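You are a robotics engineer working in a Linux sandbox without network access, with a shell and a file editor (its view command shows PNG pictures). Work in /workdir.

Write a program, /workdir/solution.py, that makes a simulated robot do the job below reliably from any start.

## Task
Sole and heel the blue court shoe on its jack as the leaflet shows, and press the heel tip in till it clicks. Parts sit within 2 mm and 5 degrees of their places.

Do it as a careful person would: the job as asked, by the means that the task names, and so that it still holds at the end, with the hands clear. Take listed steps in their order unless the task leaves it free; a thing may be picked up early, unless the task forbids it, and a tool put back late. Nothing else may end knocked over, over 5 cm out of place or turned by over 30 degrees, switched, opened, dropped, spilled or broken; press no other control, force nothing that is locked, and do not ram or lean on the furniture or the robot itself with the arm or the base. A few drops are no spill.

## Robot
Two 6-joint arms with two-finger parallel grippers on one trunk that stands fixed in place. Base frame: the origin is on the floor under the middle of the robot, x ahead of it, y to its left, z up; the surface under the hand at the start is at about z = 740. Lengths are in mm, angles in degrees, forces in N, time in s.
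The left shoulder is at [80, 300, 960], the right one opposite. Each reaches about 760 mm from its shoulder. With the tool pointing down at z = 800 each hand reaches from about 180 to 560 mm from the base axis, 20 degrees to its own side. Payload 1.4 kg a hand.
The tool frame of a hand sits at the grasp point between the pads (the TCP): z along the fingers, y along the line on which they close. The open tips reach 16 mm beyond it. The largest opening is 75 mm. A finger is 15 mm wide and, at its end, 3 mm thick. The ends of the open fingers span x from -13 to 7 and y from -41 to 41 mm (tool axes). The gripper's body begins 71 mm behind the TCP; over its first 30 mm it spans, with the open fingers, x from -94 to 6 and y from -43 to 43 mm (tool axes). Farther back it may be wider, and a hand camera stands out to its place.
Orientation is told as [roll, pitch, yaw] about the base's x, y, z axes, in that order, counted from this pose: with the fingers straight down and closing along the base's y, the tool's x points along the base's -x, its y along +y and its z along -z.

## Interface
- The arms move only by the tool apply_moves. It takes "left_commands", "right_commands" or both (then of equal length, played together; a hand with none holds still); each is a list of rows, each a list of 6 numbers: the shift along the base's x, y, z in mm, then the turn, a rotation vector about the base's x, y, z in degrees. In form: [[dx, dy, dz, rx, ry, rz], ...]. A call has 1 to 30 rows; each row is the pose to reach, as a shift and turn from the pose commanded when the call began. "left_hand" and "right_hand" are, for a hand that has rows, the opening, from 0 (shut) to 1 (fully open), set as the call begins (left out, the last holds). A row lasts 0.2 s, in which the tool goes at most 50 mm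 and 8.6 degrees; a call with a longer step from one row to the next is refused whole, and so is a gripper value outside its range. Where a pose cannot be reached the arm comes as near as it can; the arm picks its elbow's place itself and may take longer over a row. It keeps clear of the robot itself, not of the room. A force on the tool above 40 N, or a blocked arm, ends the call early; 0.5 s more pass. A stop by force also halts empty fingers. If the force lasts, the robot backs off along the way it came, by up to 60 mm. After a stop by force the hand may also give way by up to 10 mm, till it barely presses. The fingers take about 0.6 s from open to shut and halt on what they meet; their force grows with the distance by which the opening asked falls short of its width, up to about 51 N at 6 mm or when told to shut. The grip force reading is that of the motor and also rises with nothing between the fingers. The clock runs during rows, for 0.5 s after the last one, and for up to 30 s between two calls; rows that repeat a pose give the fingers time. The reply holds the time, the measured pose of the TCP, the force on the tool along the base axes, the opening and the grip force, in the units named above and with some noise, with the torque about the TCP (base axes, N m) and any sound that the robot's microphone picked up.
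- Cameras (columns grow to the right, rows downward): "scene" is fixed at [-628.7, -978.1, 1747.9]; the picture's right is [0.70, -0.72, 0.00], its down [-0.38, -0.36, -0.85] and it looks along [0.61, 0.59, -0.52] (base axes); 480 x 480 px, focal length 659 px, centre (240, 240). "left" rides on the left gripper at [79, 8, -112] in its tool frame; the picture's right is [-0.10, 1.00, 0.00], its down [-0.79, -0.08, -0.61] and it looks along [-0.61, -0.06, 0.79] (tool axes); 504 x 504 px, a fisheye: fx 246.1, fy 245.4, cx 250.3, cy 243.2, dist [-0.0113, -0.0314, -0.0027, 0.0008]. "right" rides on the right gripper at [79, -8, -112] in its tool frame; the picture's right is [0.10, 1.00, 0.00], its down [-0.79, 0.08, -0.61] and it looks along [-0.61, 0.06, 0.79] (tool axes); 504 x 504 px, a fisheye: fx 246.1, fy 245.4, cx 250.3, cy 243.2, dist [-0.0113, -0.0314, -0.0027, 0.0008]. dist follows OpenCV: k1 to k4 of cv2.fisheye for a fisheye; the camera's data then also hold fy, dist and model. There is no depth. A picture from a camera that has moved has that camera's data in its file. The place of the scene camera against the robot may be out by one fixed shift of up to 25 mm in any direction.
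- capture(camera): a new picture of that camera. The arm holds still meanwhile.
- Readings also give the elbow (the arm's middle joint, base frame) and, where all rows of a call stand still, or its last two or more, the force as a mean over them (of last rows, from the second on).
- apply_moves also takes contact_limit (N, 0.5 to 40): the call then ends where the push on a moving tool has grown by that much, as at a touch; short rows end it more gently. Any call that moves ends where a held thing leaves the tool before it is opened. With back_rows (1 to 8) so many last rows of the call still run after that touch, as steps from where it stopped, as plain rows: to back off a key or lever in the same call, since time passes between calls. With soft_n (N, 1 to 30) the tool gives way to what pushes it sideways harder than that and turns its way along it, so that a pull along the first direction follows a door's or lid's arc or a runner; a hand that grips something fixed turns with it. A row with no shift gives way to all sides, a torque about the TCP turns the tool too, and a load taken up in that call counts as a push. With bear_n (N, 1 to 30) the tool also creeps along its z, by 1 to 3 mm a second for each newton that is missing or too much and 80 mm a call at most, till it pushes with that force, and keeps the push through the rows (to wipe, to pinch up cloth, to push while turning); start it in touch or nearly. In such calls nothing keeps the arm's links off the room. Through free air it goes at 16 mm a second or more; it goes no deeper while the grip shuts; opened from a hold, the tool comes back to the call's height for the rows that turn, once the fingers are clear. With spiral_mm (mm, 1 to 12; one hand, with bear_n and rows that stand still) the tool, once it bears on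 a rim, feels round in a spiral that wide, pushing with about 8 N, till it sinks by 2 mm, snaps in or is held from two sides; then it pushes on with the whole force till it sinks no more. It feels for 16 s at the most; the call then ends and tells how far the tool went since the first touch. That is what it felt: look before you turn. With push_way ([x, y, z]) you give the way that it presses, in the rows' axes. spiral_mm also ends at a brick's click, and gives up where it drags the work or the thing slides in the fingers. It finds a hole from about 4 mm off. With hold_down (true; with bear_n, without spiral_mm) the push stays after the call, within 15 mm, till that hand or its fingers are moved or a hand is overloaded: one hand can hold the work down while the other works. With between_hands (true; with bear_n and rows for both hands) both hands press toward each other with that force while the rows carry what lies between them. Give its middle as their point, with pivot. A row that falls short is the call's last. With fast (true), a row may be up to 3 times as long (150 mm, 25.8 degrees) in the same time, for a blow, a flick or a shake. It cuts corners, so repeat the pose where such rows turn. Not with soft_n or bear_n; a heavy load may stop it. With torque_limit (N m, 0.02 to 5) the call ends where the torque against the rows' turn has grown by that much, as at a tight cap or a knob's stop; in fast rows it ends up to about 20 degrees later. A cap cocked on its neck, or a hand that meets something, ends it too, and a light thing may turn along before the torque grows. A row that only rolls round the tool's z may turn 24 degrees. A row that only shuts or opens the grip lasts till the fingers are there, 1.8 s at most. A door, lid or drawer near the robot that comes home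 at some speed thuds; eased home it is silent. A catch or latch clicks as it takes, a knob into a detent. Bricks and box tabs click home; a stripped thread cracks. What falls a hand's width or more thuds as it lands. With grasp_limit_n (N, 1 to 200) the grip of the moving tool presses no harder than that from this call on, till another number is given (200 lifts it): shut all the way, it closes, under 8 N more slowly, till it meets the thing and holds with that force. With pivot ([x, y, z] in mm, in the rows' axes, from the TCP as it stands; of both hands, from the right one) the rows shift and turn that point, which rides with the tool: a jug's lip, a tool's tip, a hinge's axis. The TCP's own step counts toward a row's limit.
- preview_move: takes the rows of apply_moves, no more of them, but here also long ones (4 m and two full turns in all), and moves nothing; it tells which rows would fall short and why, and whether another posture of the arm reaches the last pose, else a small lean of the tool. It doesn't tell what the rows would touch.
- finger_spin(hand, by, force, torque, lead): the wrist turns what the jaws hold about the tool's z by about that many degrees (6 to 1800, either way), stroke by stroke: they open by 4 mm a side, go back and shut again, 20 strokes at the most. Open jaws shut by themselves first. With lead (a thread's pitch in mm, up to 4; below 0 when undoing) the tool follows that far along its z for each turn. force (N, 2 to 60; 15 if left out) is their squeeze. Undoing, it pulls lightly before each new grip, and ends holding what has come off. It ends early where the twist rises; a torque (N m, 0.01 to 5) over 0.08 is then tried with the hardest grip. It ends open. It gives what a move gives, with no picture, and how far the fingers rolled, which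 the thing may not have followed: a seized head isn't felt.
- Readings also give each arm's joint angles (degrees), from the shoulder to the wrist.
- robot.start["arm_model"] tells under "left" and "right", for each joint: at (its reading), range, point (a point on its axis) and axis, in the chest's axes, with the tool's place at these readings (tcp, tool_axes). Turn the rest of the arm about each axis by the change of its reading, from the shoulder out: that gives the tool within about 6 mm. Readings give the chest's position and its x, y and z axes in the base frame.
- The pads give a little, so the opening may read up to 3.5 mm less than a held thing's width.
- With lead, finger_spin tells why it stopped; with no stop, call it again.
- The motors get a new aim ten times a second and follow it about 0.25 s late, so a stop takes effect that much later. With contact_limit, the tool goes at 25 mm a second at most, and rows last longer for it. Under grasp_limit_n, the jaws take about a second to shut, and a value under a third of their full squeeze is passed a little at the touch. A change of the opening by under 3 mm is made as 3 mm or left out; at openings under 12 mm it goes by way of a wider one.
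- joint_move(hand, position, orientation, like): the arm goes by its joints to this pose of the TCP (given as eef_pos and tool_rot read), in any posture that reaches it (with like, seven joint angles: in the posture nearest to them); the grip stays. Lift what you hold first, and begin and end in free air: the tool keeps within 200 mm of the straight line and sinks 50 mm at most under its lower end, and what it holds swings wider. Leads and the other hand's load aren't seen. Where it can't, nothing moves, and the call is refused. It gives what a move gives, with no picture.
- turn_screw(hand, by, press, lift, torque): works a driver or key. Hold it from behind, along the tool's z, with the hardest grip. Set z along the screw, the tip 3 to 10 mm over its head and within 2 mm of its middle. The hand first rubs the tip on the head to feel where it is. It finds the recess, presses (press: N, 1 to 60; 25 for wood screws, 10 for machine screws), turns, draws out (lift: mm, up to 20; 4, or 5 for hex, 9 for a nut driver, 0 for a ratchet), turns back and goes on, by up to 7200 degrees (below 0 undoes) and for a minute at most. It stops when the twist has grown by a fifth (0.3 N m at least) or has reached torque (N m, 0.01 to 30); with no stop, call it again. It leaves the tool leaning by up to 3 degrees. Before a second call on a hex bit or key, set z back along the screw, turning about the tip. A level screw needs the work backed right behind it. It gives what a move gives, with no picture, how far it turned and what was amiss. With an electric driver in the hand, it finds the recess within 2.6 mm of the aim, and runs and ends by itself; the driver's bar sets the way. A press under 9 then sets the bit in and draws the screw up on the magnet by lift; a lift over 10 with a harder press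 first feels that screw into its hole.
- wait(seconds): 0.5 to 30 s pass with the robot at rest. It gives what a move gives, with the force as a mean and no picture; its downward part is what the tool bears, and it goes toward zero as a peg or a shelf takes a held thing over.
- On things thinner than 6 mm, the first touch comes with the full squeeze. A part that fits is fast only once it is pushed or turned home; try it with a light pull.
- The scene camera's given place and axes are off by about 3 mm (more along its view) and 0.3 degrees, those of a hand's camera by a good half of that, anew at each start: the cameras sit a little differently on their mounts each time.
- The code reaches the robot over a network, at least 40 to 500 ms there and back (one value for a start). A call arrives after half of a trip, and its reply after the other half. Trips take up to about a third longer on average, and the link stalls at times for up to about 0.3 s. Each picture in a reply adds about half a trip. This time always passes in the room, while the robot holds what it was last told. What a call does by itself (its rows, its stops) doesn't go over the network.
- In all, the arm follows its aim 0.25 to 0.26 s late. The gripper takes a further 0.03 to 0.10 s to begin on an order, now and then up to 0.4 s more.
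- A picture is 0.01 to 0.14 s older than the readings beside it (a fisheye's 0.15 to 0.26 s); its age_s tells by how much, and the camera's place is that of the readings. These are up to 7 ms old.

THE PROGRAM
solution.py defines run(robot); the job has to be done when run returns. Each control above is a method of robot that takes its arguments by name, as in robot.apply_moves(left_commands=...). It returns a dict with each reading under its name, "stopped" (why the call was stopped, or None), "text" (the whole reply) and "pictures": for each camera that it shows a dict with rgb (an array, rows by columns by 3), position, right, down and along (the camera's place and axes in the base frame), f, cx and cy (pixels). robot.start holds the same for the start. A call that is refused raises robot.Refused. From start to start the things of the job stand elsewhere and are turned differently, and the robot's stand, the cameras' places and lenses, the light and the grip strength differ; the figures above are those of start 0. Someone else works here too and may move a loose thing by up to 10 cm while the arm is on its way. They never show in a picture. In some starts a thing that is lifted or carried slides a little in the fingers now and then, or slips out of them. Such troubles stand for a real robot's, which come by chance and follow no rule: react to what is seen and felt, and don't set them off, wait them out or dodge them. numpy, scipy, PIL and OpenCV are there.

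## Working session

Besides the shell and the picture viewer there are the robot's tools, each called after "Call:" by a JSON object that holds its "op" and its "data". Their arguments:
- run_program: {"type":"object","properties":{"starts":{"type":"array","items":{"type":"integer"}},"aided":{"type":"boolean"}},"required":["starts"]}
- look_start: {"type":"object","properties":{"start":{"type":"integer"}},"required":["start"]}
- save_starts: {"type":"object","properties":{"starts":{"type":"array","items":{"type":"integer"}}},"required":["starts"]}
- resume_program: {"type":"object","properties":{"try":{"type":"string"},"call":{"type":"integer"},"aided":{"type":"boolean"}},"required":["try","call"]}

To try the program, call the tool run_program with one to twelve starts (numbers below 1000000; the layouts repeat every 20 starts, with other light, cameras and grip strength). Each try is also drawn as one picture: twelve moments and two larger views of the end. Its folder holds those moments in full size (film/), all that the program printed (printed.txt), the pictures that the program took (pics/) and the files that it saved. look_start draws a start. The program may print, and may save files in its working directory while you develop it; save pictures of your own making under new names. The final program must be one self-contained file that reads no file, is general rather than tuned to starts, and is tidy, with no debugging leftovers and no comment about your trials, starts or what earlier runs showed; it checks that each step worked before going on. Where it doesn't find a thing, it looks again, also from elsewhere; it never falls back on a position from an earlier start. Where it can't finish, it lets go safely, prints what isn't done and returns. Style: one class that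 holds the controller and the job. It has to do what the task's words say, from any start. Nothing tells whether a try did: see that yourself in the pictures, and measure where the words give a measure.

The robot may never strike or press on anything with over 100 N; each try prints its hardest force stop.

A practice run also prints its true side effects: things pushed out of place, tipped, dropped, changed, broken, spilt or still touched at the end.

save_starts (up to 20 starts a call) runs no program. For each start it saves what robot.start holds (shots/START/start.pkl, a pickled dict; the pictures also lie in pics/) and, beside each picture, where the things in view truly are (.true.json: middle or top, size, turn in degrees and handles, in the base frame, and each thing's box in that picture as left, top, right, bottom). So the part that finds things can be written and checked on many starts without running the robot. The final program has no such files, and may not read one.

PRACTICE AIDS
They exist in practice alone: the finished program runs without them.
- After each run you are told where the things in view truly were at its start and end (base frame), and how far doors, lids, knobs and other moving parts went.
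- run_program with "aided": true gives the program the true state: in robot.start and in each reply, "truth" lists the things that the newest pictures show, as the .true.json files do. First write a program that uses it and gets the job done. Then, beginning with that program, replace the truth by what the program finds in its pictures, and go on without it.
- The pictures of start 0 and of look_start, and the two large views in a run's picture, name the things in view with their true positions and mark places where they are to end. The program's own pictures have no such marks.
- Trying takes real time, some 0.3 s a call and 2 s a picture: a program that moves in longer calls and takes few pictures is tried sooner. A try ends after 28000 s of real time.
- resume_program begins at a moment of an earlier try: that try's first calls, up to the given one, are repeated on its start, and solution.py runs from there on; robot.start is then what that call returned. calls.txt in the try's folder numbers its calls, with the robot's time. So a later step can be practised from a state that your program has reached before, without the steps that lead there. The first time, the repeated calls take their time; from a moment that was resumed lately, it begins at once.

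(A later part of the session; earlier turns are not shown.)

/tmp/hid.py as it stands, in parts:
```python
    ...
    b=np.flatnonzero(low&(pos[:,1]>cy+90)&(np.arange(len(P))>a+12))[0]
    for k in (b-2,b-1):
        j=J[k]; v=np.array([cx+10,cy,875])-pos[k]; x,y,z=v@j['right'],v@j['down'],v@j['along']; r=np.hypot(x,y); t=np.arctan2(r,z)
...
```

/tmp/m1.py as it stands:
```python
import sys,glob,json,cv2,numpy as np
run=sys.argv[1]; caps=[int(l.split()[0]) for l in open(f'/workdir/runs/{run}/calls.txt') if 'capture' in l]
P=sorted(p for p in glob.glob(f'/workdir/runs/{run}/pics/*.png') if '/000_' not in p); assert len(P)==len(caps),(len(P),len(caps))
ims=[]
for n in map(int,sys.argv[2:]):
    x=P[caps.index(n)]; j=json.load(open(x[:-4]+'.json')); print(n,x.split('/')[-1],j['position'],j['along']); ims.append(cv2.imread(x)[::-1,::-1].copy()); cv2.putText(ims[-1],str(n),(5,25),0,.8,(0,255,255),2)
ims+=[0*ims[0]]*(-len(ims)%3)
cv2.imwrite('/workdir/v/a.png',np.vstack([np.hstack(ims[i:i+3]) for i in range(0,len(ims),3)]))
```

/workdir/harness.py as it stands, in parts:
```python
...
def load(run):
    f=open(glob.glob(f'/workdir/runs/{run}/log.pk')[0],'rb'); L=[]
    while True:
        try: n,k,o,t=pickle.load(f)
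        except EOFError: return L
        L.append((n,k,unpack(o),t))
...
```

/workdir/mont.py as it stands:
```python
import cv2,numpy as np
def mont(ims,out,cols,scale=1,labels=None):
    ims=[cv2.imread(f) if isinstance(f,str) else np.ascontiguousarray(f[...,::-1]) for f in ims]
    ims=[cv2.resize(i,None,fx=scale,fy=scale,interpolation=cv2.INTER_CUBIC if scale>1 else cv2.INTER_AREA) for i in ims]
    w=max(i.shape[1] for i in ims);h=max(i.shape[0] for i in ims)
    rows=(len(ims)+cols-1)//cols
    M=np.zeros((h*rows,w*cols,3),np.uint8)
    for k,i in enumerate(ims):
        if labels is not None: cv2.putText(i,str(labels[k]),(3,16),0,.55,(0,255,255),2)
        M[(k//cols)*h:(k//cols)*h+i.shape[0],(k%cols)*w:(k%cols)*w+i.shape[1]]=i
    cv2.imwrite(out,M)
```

View /workdir/v/hid.png

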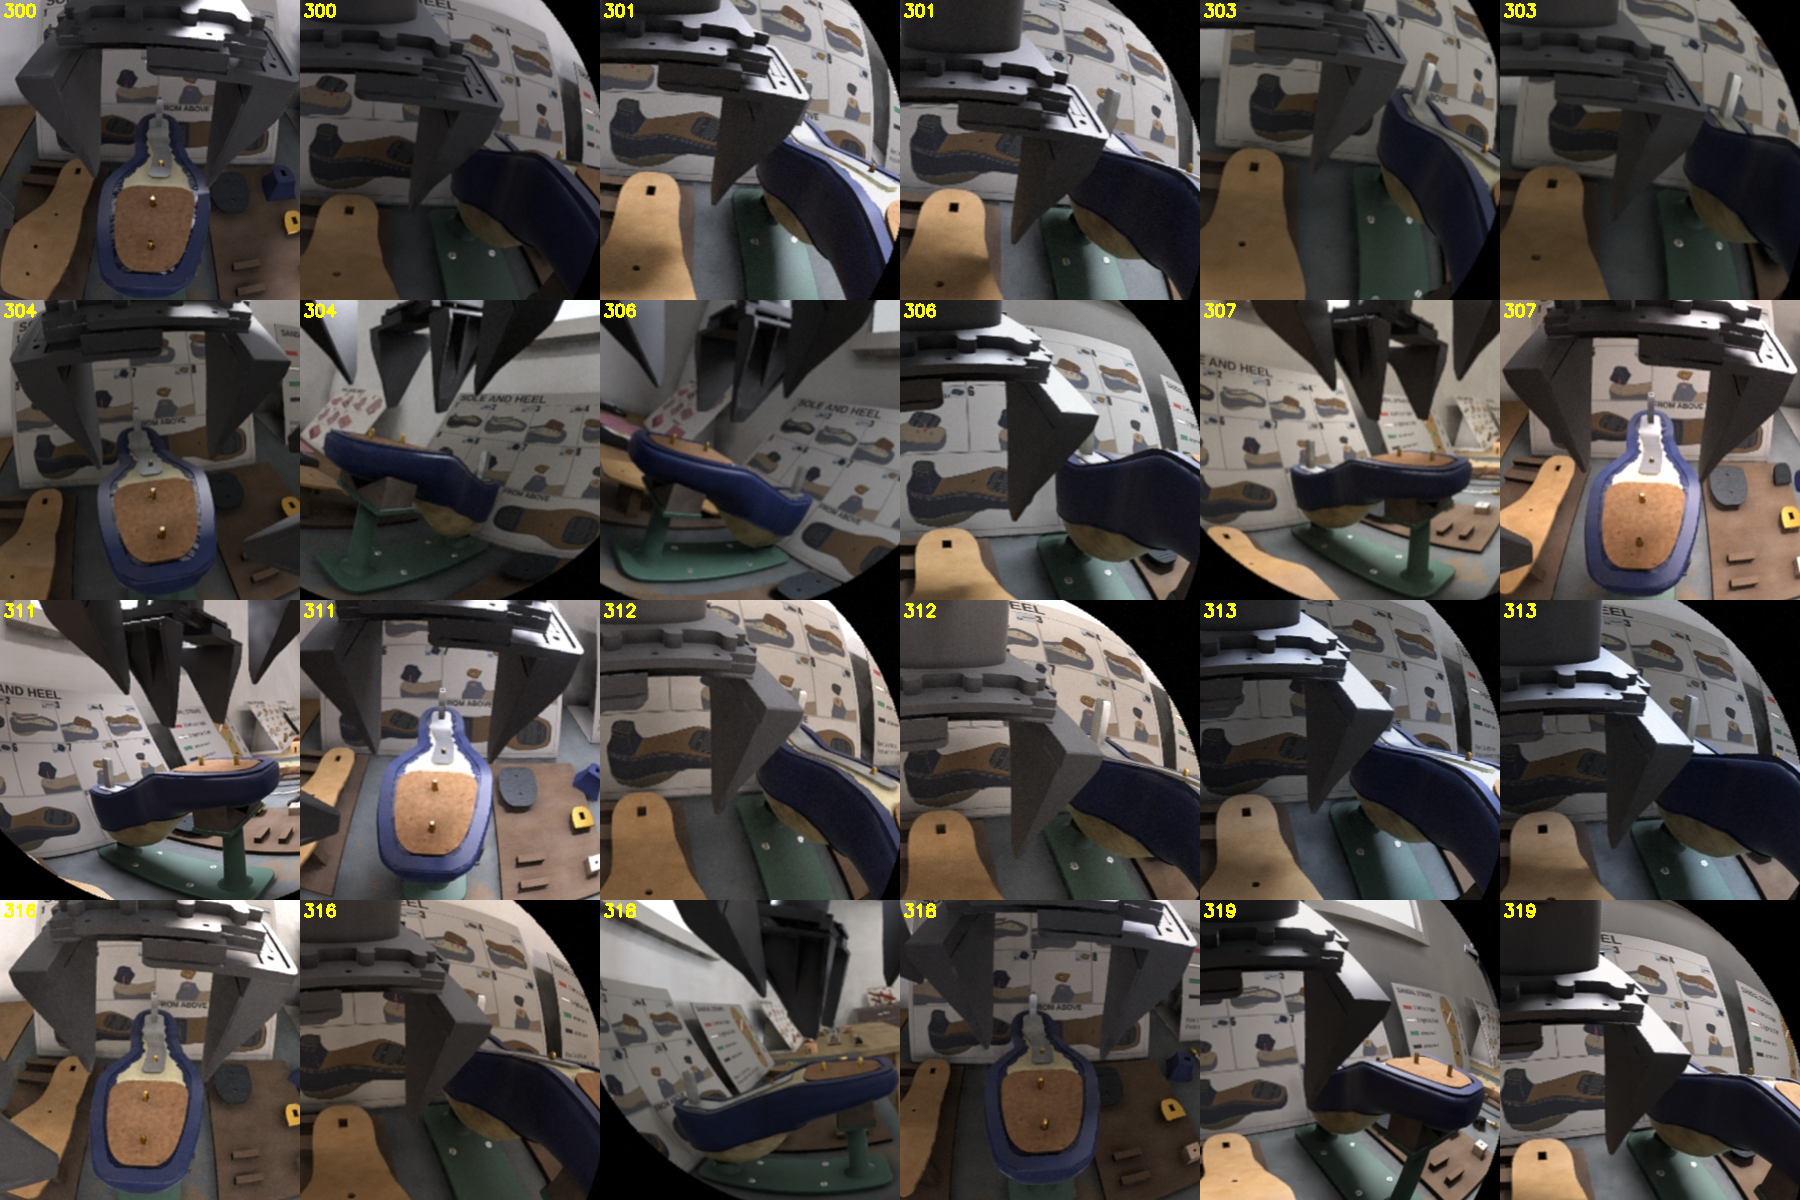

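```bash
cd /workdir; sed -i 's/for k in (b-2,b-1):/for k in np.flatnonzero((np.abs(pos[:b,1]-cy)<60))[-1:]:/; s/hid.png.,6,1/hid.png'"'"',4,1.3/' /tmp/hid.py; python3 /tmp/hid.py 026; python3 /tmp/m1.py 026_start318 36 41 43 46 48 60
```

```text
36 047_left.png [397.1, 196.3, 870.7] [0.9733, 0.0108, -0.2294]
41 053_left.png [398.0, 196.6, 833.9] [0.973, 0.014, -0.2305]
43 055_left.png [398.2, 196.6, 824.3] [0.9734, 0.0175, -0.2281]
46 059_left.png [523.5, 237.1, 944.2] [0.1845, -0.5809, -0.7928]
48 062_left.png [536.6, 311.3, 928.6] [0.0556, -0.8701, -0.4897]
60 076_left.png [383.1, 210.2, 847.3] [0.9475, -0.0847, -0.3082]
```

View /workdir/v/hid.png

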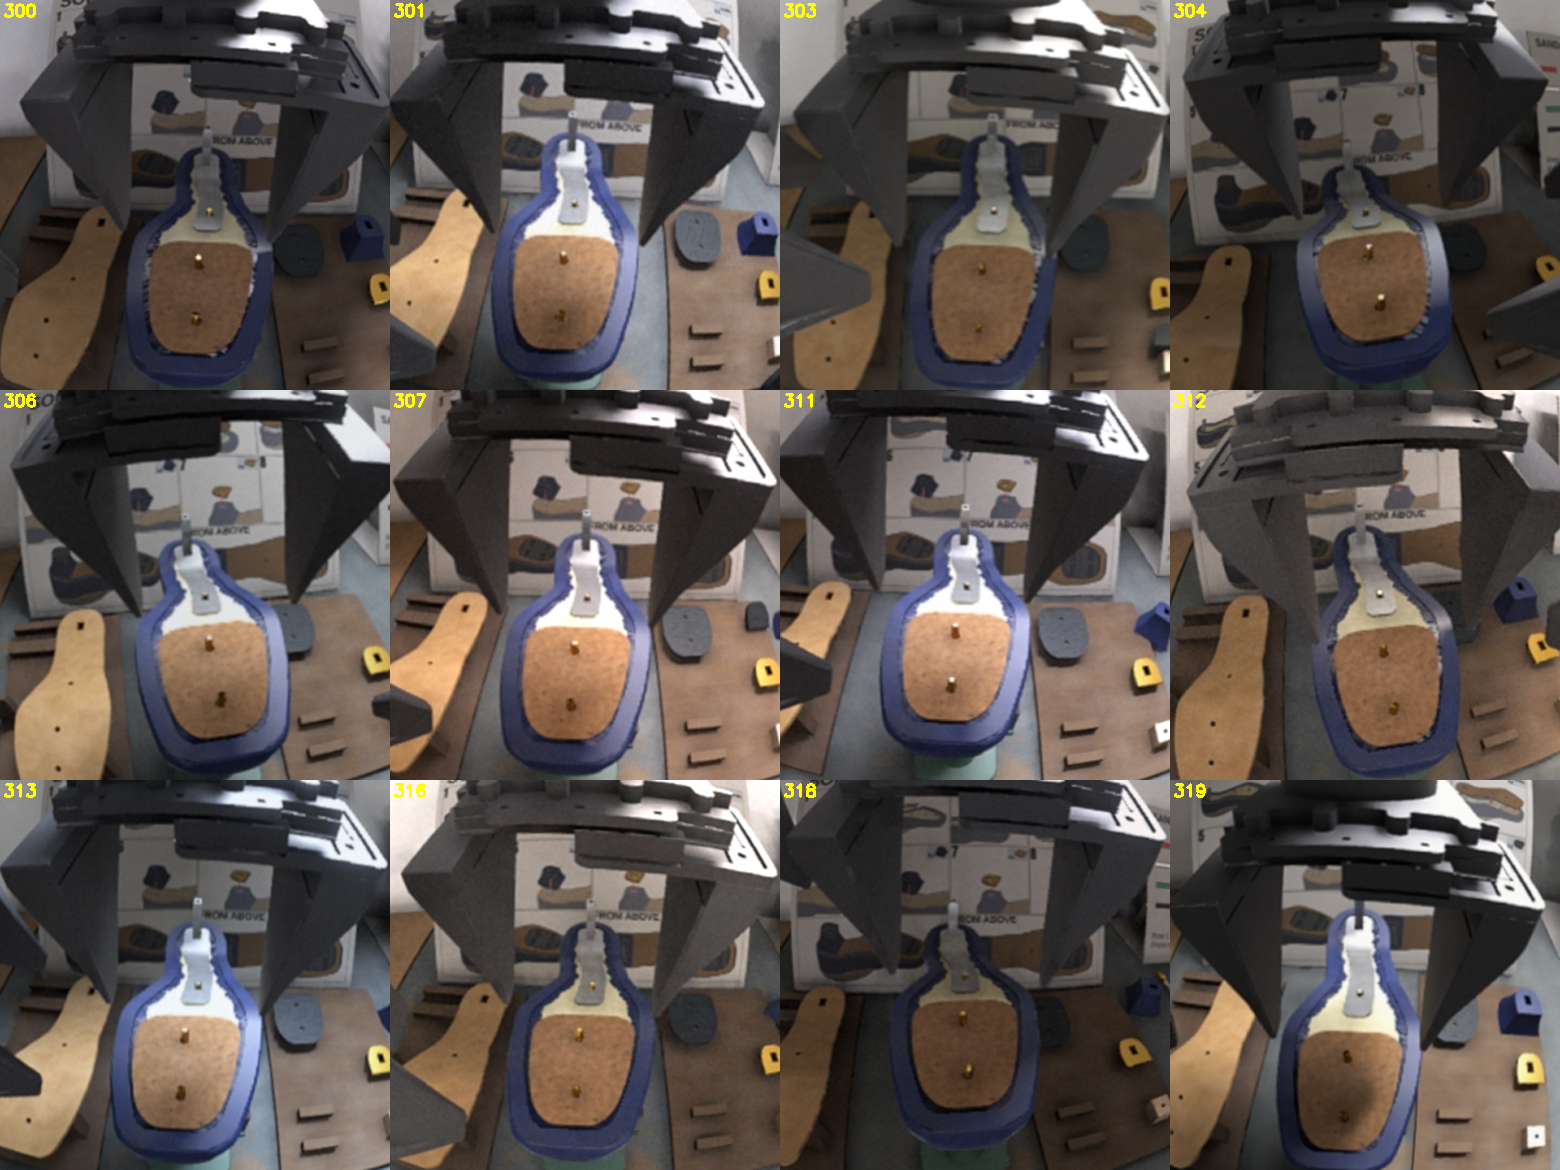

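View /workdir/v/a.png

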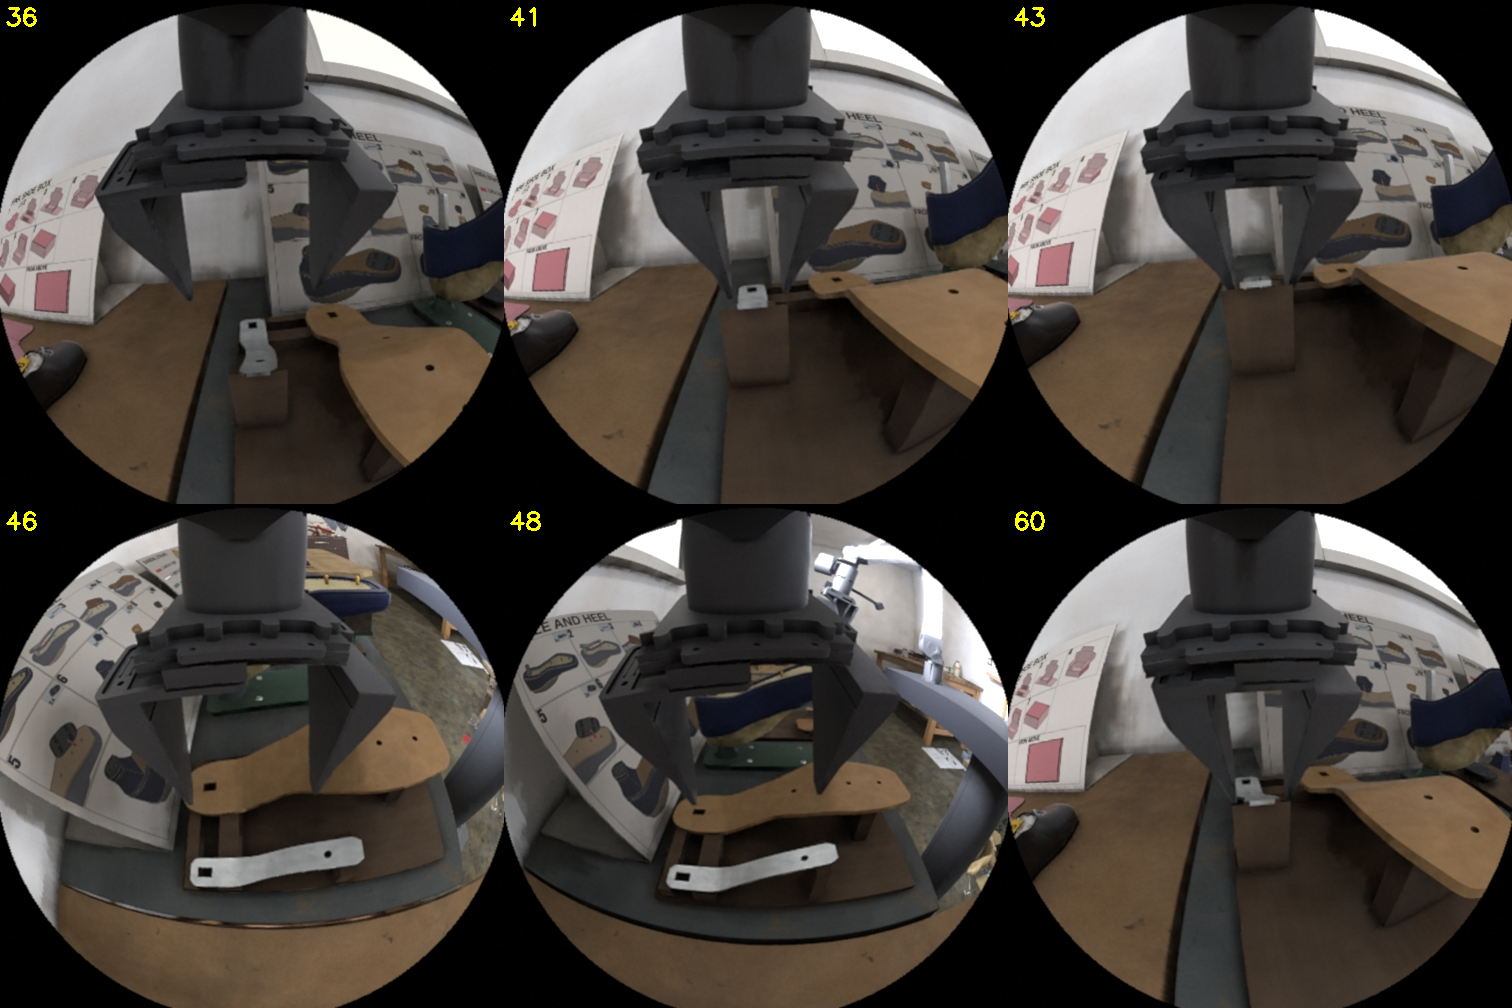

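```bash
cd /workdir; python3 - <<'E'
import json,glob,numpy as np
for s,a in ((319,270),(304,250)):
    P=sorted(p for p in glob.glob(f'/workdir/runs/026_start{s}/pics/*.json') if '/000_' not in p)
    L=[l.split() for l in open(f'/workdir/runs/026_start{s}/calls.txt')]
    caps=[l[:2] for l in L if 'capture' in l]
    print(s,[l[0] for l in L if 'joint_move' in l])
    print(' | '.join('%s %ss %s %s'%(c[0],c[1].split('.')[0],p.split('_')[-1][0],' '.join('%d'%v for v in json.load(open(p))['position'])) for c,p in list(zip(caps,P)) if a<int(c[0])<a+(200 if s==319 else 110)))
E
```

```text
319 ['1', '19', '140']
272 526s r 244 -220 906 | 274 529s r 243 -220 887 | 277 534s r 242 -220 871 | 279 538s r 242 -219 861 | 282 542s r 243 -218 896 | 284 548s r 348 -36 1020 | 287 556s l 374 155 934 | 288 557s r 346 -34 1003 | 290 559s l 374 155 933 | 291 560s r 348 -34 1000 | 293 563s l 374 155 933 | 294 564s r 348 -34 994 | 296 567s l 373 155 933 | 297 568s r 348 -33 989 | 299 570s l 373 155 933 | 300 571s r 347 -33 989 | 303 575s l 373 155 933 | 304 576s r 348 -34 1024 | 307 584s r 336 -217 955 | 309 587s r 298 -144 938 | 311 590s r 304 -318 935 | 313 599s r 319 -313 890 | 315 603s r 319 -408 841 | 317 607s r 258 -328 866 | 318 612s r 258 -328 866 | 320 621s r 312 -300 943 | 322 625s r 312 -301 921 | 325 630s r 313 -302 906 | 327 633s r 314 -302 896 | 330 637s r 315 -302 931 | 332 644s r 233 -128 917 | 334 651s r 233 -129 903 | 336 653s r 232 -133 903 | 340 662s r 231 -131 899 | 343 668s r 232 -130 900 | 345 670s r 230 -131 893 | 347 673s r 230 -132 893 | 349 675s r 230 -132 892 | 351 678s r 231 -132 893 | 354 686s l 331 6 950 | 356 689s l 307 3 957 | 357 690s r 232 -133 940 | 358 696s l 307 3 957 | 359 697s r 232 -133 940 | 362 712s r 330 -304 911 | 364 718s r 328 -303 895 | 366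 721s r 329 -302 890 | 372 735s r 329 -303 885 | 375 741s r 330 -302 886 | 377 744s r 329 -303 879 | 379 747s r 328 -303 872 | 382 751s r 329 -303 908 | 385 769s l 241 -97 904 | 387 772s l 237 -100 884 | 390 777s l 238 -100 869 | 396 791s l 238 -101 859 | 399 795s l 239 -99 889 | 401 803s l 341 -17 1007 | 404 811s l 340 -16 1002 | 405 812s r 397 -145 996 | 407 814s l 339 -16 993 | 408 815s r 397 -145 996 | 411 821s l 340 -16 989 | 412 822s r 398 -145 996 | 414 825s l 339 -16 986 | 415 825s r 398 -145 996 | 418 829s l 338 -17 981 | 419 830s r 398 -145 996 | 426 841s l 340 -18 1011 | 427 841s r 398 -145 996
304 ['1', '19', '246', '502']
252 460s r 423 -148 964 | 254 470s r 521 -62 936 | 256 477s r 529 -166 889 | 258 481s r 447 -87 881 | 259 488s r 447 -87 881 | 261 495s r 507 -183 889 | 263 498s r 516 -182 865 | 266 503s r 524 -179 854 | 268 506s r 530 -175 845 | 271 511s r 511 -181 871 | 273 519s r 339 -187 1036 | 275 523s l 347 -21 921 | 276 524s r 339 -187 1036 | 278 527s l 357 -36 921 | 279 528s r 339 -187 1036 | 282 533s l 369 -44 925 | 283 533s r 339 -188 1036 | 285 537s l 375 -51 927 | 286 537s r 339 -188 1036 | 290 543s l 376 -51 927 | 291 544s r 303 -223 1037 | 294 553s l 387 -39 893 | 296 556s l 388 -39 868 | 301 564s l 392 -42 879 | 303 567s l 381 -41 860 | 305 570s l 379 -42 847 | 308 575s l 380 -43 834 | 310 578s l 379 -42 822 | 313 582s l 378 -40 849 | 315 588s l 474 82 978 | 318 596s l 474 82 978 | 319 597s r 468 -103 888 | 321 598s l 474 81 972 | 322 599s r 468 -103 888 | 331 621s l 474 80 972 | 332 622s r 468 -103 888 | 334 624s l 475 80 968 | 335 625s r 468 -103 888 | 337 628s l 476 78 965 | 338 629s r 468 -103 888 | 340 631s l 477 78 972 | 341 631s r 468 -103 888 | 343 635s l 474 80 973 | 344 636s r 468 -103 888 | 346 638s l 474 79 963 | 347 639s r 468 -103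 888 | 349 642s l 474 79 934 | 350 643s r 468 -103 888 | 353 647s l 475 80 966 | 354 648s r 468 -103 888 | 357 657s l 378 -130 839 | 359 660s l 375 -129 813
```

```bash
cd /workdir; python3 - <<'E'
import json,glob,numpy as np
for s,a,b in ((319,115,175),(304,215,252)):
    P=sorted(p for p in glob.glob(f'/workdir/runs/026_start{s}/pics/*.json') if '/000_' not in p)
    L=[l.split() for l in open(f'/workdir/runs/026_start{s}/calls.txt')]
    caps=[l[:2] for l in L if 'capture' in l]
    print(' | '.join('%s %ss %s %s'%(c[0],c[1].split('.')[0],p.split('_')[-1][0],' '.join('%d'%v for v in json.load(open(p))['position'])) for c,p in list(zip(caps,P)) if a<int(c[0])<b))
print(open('/workdir/runs/026_start319/calls.txt').read().split('\n')[128:145])
E
python3 /tmp/m1.py 026_start319 336 345 351 357 362 382
```

```text
118 251s l 184 119 966 | 119 252s r 245 -30 1041 | 121 254s l 184 119 966 | 122 254s r 244 -30 1035 | 124 258s l 184 119 966 | 125 259s r 245 -30 1031 | 127 261s l 183 119 966 | 128 262s r 244 -31 1023 | 130 265s l 183 119 965 | 131 266s r 244 -31 1020 | 134 271s l 183 119 965 | 135 271s r 245 -31 1055 | 137 278s r 280 105 935 | 143 295s l 302 123 984 | 145 302s l 349 257 940 | 147 306s l 208 130 929 | 148 313s l 208 130 929 | 150 316s l 276 118 916 | 152 319s l 277 120 896 | 155 324s l 278 118 881 | 157 327s l 277 120 871 | 160 332s l 277 121 904 | 162 336s l 291 -27 1024 | 165 343s l 292 -29 1009 | 166 344s r 362 -185 1054 | 168 346s l 291 -29 1003 | 169 347s r 362 -185 1054
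216 387s r 330 72 951 | 218 389s l 411 301 911 | 219 390s r 330 71 951 | 222 394s l 411 301 911 | 223 395s r 331 70 987 | 226 404s r 365 -196 899 | 228 409s r 423 -320 867 | 230 414s r 314 -216 851 | 231 420s r 314 -216 851 | 233 426s r 406 -254 958 | 235 429s r 406 -254 935 | 238 434s r 406 -253 921 | 240 437s r 405 -253 910 | 243 441s r 406 -253 945 | 248 454s r 445 -116 972 | 250 457s r 405 -16 945
['129 265.0 s apply_moves', '130 265.4 s capture', '131 266.1 s capture', '132 268.7 s apply_moves', '133 270.8 s apply_moves', '134 271.1 s capture', '135 271.9 s capture', '136 278.3 s apply_moves', '137 278.7 s capture', '138 280.5 s apply_moves', '139 282.8 s apply_moves', '140 283.9 s joint_move', '141 289.2 s apply_moves', '142 295.4 s apply_moves', '143 295.8 s capture', '144 301.8 s apply_moves', '145 302.1 s capture']
336 380_right.png [232.2, -133.1, 903.1] [0.3977, -0.6335, -0.6637]
345 389_right.png [230.4, -131.3, 893.7] [0.4013, -0.63, -0.665]
351 395_right.png [231.1, -132.8, 893.1] [0.4052, -0.6188, -0.6731]
357 402_right.png [232.1, -133.0, 940.0] [0.4062, -0.6184, -0.6728]
362 407_right.png [330.5, -304.8, 911.6] [-0.3689, 0.7165, -0.592]
382 428_right.png [329.1, -303.6, 908.3] [-0.3734, 0.715, -0.5911]
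```

View /workdir/v/a.png

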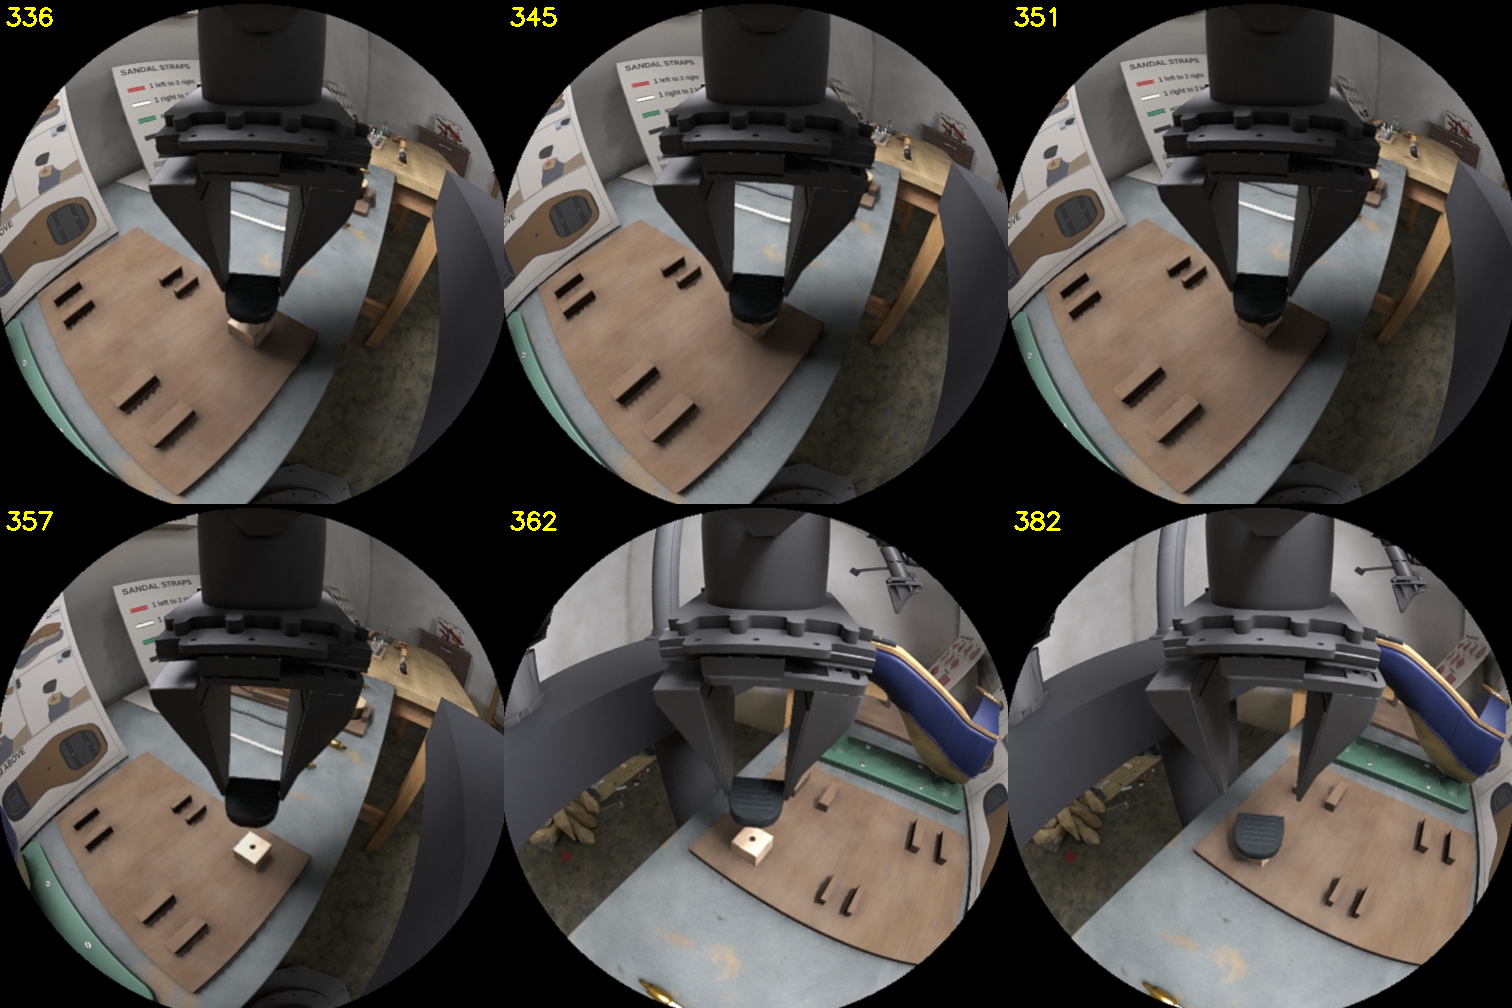

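```bash
cd /workdir; ls runs/026_start319/film; python3 /tmp/m1.py 026_start319 135 137 143; cat wrapper.py; cat tr.sh; cat tracing.py | head -80
```

```text
00_0s.png
01_36s.png
02_94s.png
03_119s.png
04_150s.png
05_214s.png
06_269s.png
07_375s.png
08_467s.png
09_581s.png
10_803s.png
11_850s.png
135 163_right.png [245.4, -31.3, 1055.4] [0.5451, 0.0639, -0.8359]
137 165_right.png [280.4, 105.4, 935.3] [0.7692, 0.0678, -0.6354]
143 172_left.png [302.3, 123.7, 984.5] [0.2967, 0.3996, -0.8674]
import sys; sys.path.insert(0,'/workdir')
from tracing import *
def run(robot):
    c=Traced(Logged(robot)); guarded(c,c.work)
#!/bin/bash
# tr.sh RUN from to [grep -v pattern]
awk -v a=$2 -v b=$3 '$1>=a && $1<=b' runs/$1/trace.txt | grep -vE "${4:-XXXX}" | sed -E 's/ [a-z]{3}! [0-9.]+\/[0-9]+//g; s/ \| in / in /; s/\.0 / /g; s/\.0\]/]/g; s/-0([] ])/0\1/g; s/  +/ /g' | cut -c1-170
"""dev only: a Cobbler that logs what it does to trace.txt and pickles estimates"""
from replay import *
import traceback
def f(a,d=1): return '['+' '.join(('%.'+str(d)+'f')%x for x in np.ravel(a))+']'
def where(k,T): return '%s t%.0f h%.0f'%(f(carry(T,core_of(k)),0),tilt(T),heading(T))
class Traced(Cobbler):
    def __init__(s,r):
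        super().__init__(r); s.opened(); s.cur=None; s.tr={}
    def opened(s): s.out=open('trace.txt','w'); s.est=open('est.pk','wb'); s.t0=time.time()
    def say(s,*a): print(s.robot.n,*a,file=s.out,flush=True)
    def __getstate__(s): return {k:v for k,v in vars(s).items() if k not in('robot','out','est','lens','views')}
    def checkpoint(s): pickle.dump(s.__getstate__(),open(f'state{s.robot.n}.pk','wb'))
    def status(s):
        k=s.cur
        if k not in s.poses: return ''
        if k in s.holder_of:
            T=inverse(s.grip)@inverse(s.poses[k]) if hasattr(s,'grip') else np.eye(4); o='in %s %s'%(f(carry(T,13*Z)-13*Z),f(rotation_vector(T),0))
        else: o='at '+where(k,s.pose(k))
        if np.abs(s.offsets(k)[:,:2]).max()<25: o+=' off %s r%s'%(f(s.offsets(k)),f(rotation_vector(inverse(s.pose('shoe'))@s.pose(k))))
        return o
    def observe(s,view,hand,name,loose=False):
        v=super().observe(view,hand,name,loose)
        if (v.points>12 and (not v.good or name in('shoe',s.cur))) or loose: s.fits.append('%s%s %.2f/%d'%(name[:3],'' if v.good else '!',v.quality,v.points))
        return v
    def look(s,hand,loose=None):
        t=time.process_time(); s.fits=[]; r=super().look(hand,loose); tr=truths(s.robot.last).get(s.cur)
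        s.say(' look',hand[0],' '.join(s.fits),'|',s.status(),'| T %s t%.0f h%.0f'%(f(tr['centre']),tr.get('tilt',0),tr['yaw']%360-180) if tr else '')
        v=s.views[-1]; pickle.dump((s.robot.n,hand,v.pose,{k:s.pose(k) for k in [*s.poses,*SIDE]},v.balls,dict(s.opening),dict(s.q),dict(s.lag),s.state.copy(),s.cur),s.est); s.est.flush()
        return r
    def note(s,o):
        super().note(o); x=[l for l in o['text'].split('\n') if not l.startswith(('clock','left_','right_','left joints','right joints','chest','stops so far')) and l]
        if x: s.say('  REPLY',[y[:90] for y in x])
    def glide(s,hand,goal,way=Z):
        super().glide(hand,goal,way); s.say('  glide',hand[0],f(s.pose(hand)[:3,3]-goal[:3,3]))
    def slide(s,hand,goal,step=6):
        a=s.pose(hand); super().slide(hand,goal,step); s.say('  slide',hand[0],f(goal[:3,3]-a[:3,3]),'miss',f(s.pose(hand)[:3,3]-goal[:3,3]),'F',f(s.reply[hand+'_wrist_force'],0))
    def try_travel(s,hand,goal,opening=None):
        t=time.process_time(); r=super().try_travel(hand,goal,opening); s.say(' travel',hand[0],f(goal[:3,3],0),'miss '+f(s.pose(hand)[:3,3]-goal[:3,3],0) if r else 'NO WAY','%.1fs'%(time.process_time()-t)); return r
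    def set_fingers(s,hand,o):
        super().set_fingers(hand,o); s.say(' fingers',hand[0],'%.1f ->'%o,s.opening[hand],s.reply[hand+'_finger_force'])
    def identify(s,name,spots,square=False,hints=()):
        t=time.process_time(); r=super().identify(name,spots,square,hints); s.say(' identify',name,r and 'score %.2f/%d at %s'%(r.score,r.points,where(name,r.pose)),'%.1fs'%(time.process_time()-t)); return r
    def pick(s,name,hand,grip,width):
        s.grip=grip; s.say('PICK',name,hand,'way',f(grip[:3,2],2),'close',f(grip[:3,1],2),'at',f(carry(grip,13*Z),0),'width %.1f'%width); return super().pick(name,hand,grip,width)
    def fit(s,name,base,seat): s.say('FIT',name,base); return super().fit(name,base,seat)
    def send(s,hand,aims,opening=None):
        r=super().send(hand,aims,opening)
        if getattr(s,'pressing',0): s.say('   push',f(s.pose(hand)[:3,3]),'F',f(s.reply[hand+'_wrist_force'],0),s.opening[hand])
        return r
    def anchor(s,hand):
        a=s.pose(hand); t=s.reply['clock']; super().anchor(hand); s.say(' anchor',hand[0],f(s.pose(hand)[:3,3]-a[:3,3]),hand in s.adrift,'%.1fs'%(s.reply['clock']-t))
    def press(s,hand): s.say('PRESS',hand); return super().press(hand)
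    def push(s,hand,forces):
        s.pressing=1
        try: return super().push(hand,forces)
        finally: s.pressing=0
    def advance(s,name):
        s.checkpoint(); s.say('ADVANCE',name)
        try: return super().advance(name)
        except (RuntimeError,s.robot.Refused) as e: s.say('MISHAP',e); raise
    def mount(s,name): s.cur=name; s.checkpoint(); s.say('MOUNT',name,'clock',s.reply['clock'],'real %.0f'%(time.time()-s.t0)); return super().mount(name)
    def choose_rake(s,name):
        t=time.process_time(); h,T,st=super().choose_rake(name); s.say('RAKEPLAN',h,f(T[:3,3],0),'z',f(T[:3,2],2),'y',f(T[:3,1],2),'stroke',f(st,0),'%.1fs'%(time.process_time()-t)); return h,T,st
class Dropper(Traced):
    victims=PARTS; span=(65,100)
    def fit(s,name,base,seat):
        if not hasattr(s,'dropped'): s.dropped=set(); s.dice=np.random.default_rng(int(abs(sum(s.robot.start['left_eef_pos'])*1e4+s.reply['clock']*1e3)))
        if base!='shoe' or name in s.dropped or name not in s.victims: return super().fit(name,base,seat)
        s.dropped.add(name); hand=s.holder_of[name]; shoe=s.pose('shoe')
        cs=s.route(hand,arm_joints(hand,shoe@frame((GUIDES[name][1][0]+25)*Z)@inverse(s.poses[name])))
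        if cs is None: return super().fit(name,base,seat)
        cs=[s.true_joints(hand)]+cs; path=np.vstack([np.linspace(a,b,30) for a,b in zip(cs,cs[1:])])
        mid=carry(inverse(shoe)@arm_chain(hand,path)[0]@s.poses[name],MESH[name].middle); ok=np.flatnonzero(np.abs(mid[:,1])<s.dice.uniform(*s.span))
        k=ok[0]
        if k==0: s.say('NODROP'); return super().fit(name,base,seat)
        s.send(hand,[s.readings_for(hand,arm_chain(hand,q)[0]) for q in list(path[:k:10])+[path[k]]*2])
        s.say('DROP',name,'from',f(carry(inverse(shoe),s.middle(name)),0)); s.hand_over(name,None); s.set_fingers(hand,s.opening[hand]+11)
        raise RuntimeError('dev drop of the %s'%name)
    def fetch(s,name):
        T=inverse(s.pose('shoe'))@s.pose(name); s.say('FETCH',name,where(name,T)); return super().fetch(name)
```

View /workdir/v/a.png

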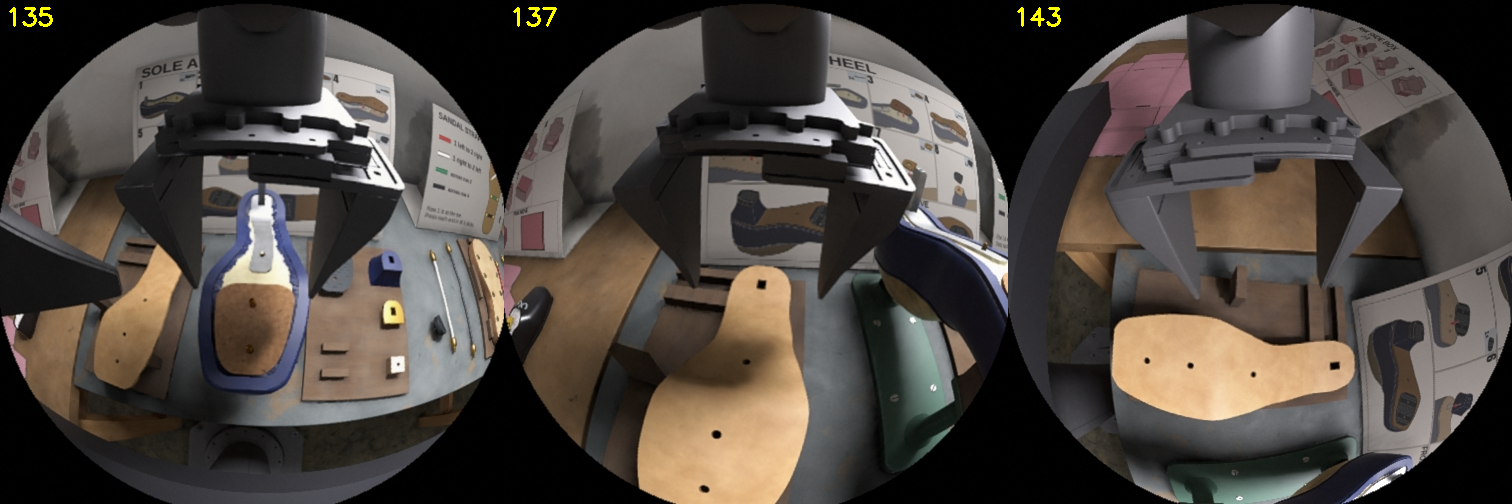

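```bash
cd /workdir; cp wrapper.py solution.py
```

```text
(no output)
```

Call:
{"op": "run_program", "data": {"starts": [319], "aided": true}}

```text
start 319: the program ran to its end; ended at 726 s after 383 calls; force stops 0; side effects: none; picture: runs/027_start319/film.png
truly, at the start (base frame, mm): steel shank middle [405.0, 190.0, 779.0], turned 176.0 degrees; leather sole middle [359.0, 115.0, 782.0], turned 176.0 degrees; cork filler middle [299.0, -129.0, 759.0], turned 176.0 degrees; rubber tread middle [429.0, -137.0, 760.0], turned 176.0 degrees; block heel middle [435.0, -226.0, 764.0], turned 176.0 degrees; heel plate middle [361.0, -221.0, 759.0], turned 176.0 degrees; heel tip middle [332.0, -314.0, 748.0], turned -70.0 degrees; white strap middle [385.0, -355.0, 744.0]; white strap end middle [473.0, -354.0, 746.0], turned -90.0 degrees; tagged party shoe middle [340.0, 400.0, 760.0], turned -2.0 degrees; white strap end middle [297.0, -354.0, 746.0], turned -90.0 degrees; black strap middle [385.0, -414.0, 743.0]; parts board middle [365.0, -173.0, 752.0], turned -94.0 degrees; black strap end middle [496.0, -414.0, 746.0], turned -90.0 degrees; sole rest middle [361.0, 140.0, 770.0], turned 176.0 degrees; black strap end middle [274.0, -414.0, 746.0], turned -90.0 degrees
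truly, at the end (base frame, mm): leather sole middle [375.0, -30.0, 869.0], turned 180.0 degrees; rubber tread middle [302.0, -28.0, 892.0], turned 180.0 degrees; block heel middle [466.0, -31.0, 867.0], turned 180.0 degrees; heel plate middle [466.0, -30.0, 884.0], turned -180.0 degrees; heel tip middle [466.0, -30.0, 884.0], turned -180.0 degrees; tagged party shoe middle [340.0, 400.0, 760.0], turned -2.0 degrees; white strap end middle [297.0, -354.0, 746.0], turned -90.0 degrees; black strap middle [385.0, -414.0, 743.0]; white strap middle [385.0, -355.0, 744.0]; black strap end middle [274.0, -414.0, 746.0], turned -90.0 degrees; cork sandal sole middle [385.0, -519.0, 760.0], turned 0.0 degrees; white strap end middle [473.0, -354.0, 746.0], turned -90.0 degrees; black strap end middle [496.0, -414.0, 746.0], turned -90.0 degrees; parts board middle [362.0, -174.0, 752.0], turned -94.0 degrees; pattern card middle [614.0, -520.0, 860.0], turned -90.0 degrees; sole rest middle [362.0, 139.0, 770.0], turned 175.0 degrees
truly, parts that move: pink shoe box right inner wall turns from 90 (shut) to 0 (open) degrees: 0 at the start, 0 to 0 on the way, 0 at the end; pink shoe box right outer wall turns from 90 (shut) to 0 (open) degrees: 0 at the start, 0 to 0 on the way, 0 at the end; pink shoe box tuck flap turns from 90 (shut) to 0 (open) degrees: -0 at the start, -0 to -0 on the way, -0 at the end; pink shoe box right lid wing turns from 90 (shut) to 0 (open) degrees: 0 at the start, 0 to 0 on the way, 0 at the end; pink shoe box right back ear turns from 90 (shut) to 0 (open) degrees: 0 at the start, 0 to 0 on the way, 0 at the end; pink shoe box lid turns from 90 (shut) to 0 (open) degrees: -0 at the start, -0 to -0 on the way, -0 at the end; pink shoe box right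 wall top turns from 90 (shut) to 0 (open) degrees: 0 at the start, 0 to 0 on the way, 0 at the end
The shoe is soled and heeled, and the tip has clicked home.
```

```bash
cd /workdir; cp cobbler.py solution.py; grep -E "MOUNT|END|MISHAP|REPLY|PRESS|PICK|FIT|RAKEPLAN" runs/027_start319/trace.txt | cut -c1-260
```

```text
34 MOUNT shank clock 83.4 real 110
34 PICK shank left way [0.34 0.00 -0.94] close [0.00 1.00 0.00] at [-23 -0 3] width 24.1
59 FIT shank shoe
93 MOUNT cork clock 190.6 real 255
94 PICK cork right way [-0.09 0.00 -1.00] close [0.05 1.00 0.00] at [-149 1 40] width 58.4
106 FIT cork shoe
135 MOUNT sole clock 266.0 real 365
136 PICK sole right way [0.22 0.03 -0.98] close [-0.04 1.00 0.02] at [-62 -4 19] width 54.7
148 FIT sole shoe
182 MOUNT tread clock 339.9 real 466
183 PICK tread right way [0.09 -0.00 -1.00] close [0.05 1.00 0.00] at [-154 2 49] width 58.1
195 FIT tread shoe
219 MOUNT heel clock 404.5 real 569
220 PICK heel right way [0.26 0.00 -0.97] close [0.00 1.00 0.00] at [-6 0 34] width 34.9
232 FIT heel shoe
258 MOUNT plate clock 473.3 real 653
259 PICK plate right way [0.26 0.00 -0.97] close [0.00 1.00 0.00] at [-6 0 42] width 34.9
271 FIT plate shoe
296 MOUNT tip clock 538.8 real 747
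310 PICK tip right way [-0.26 0.00 -0.97] close [-0.00 -1.00 0.00] at [-8 0 49] width 34.9
322 FIT tip holder
342 PICK tip right way [0.26 0.00 -0.97] close [0.00 1.00 0.00] at [-6 0 49] width 34.9
354 FIT tip shoe
375 PRESS right
378   REPLY ['heard: snap']
383 END clock 725.8 real 1101
```

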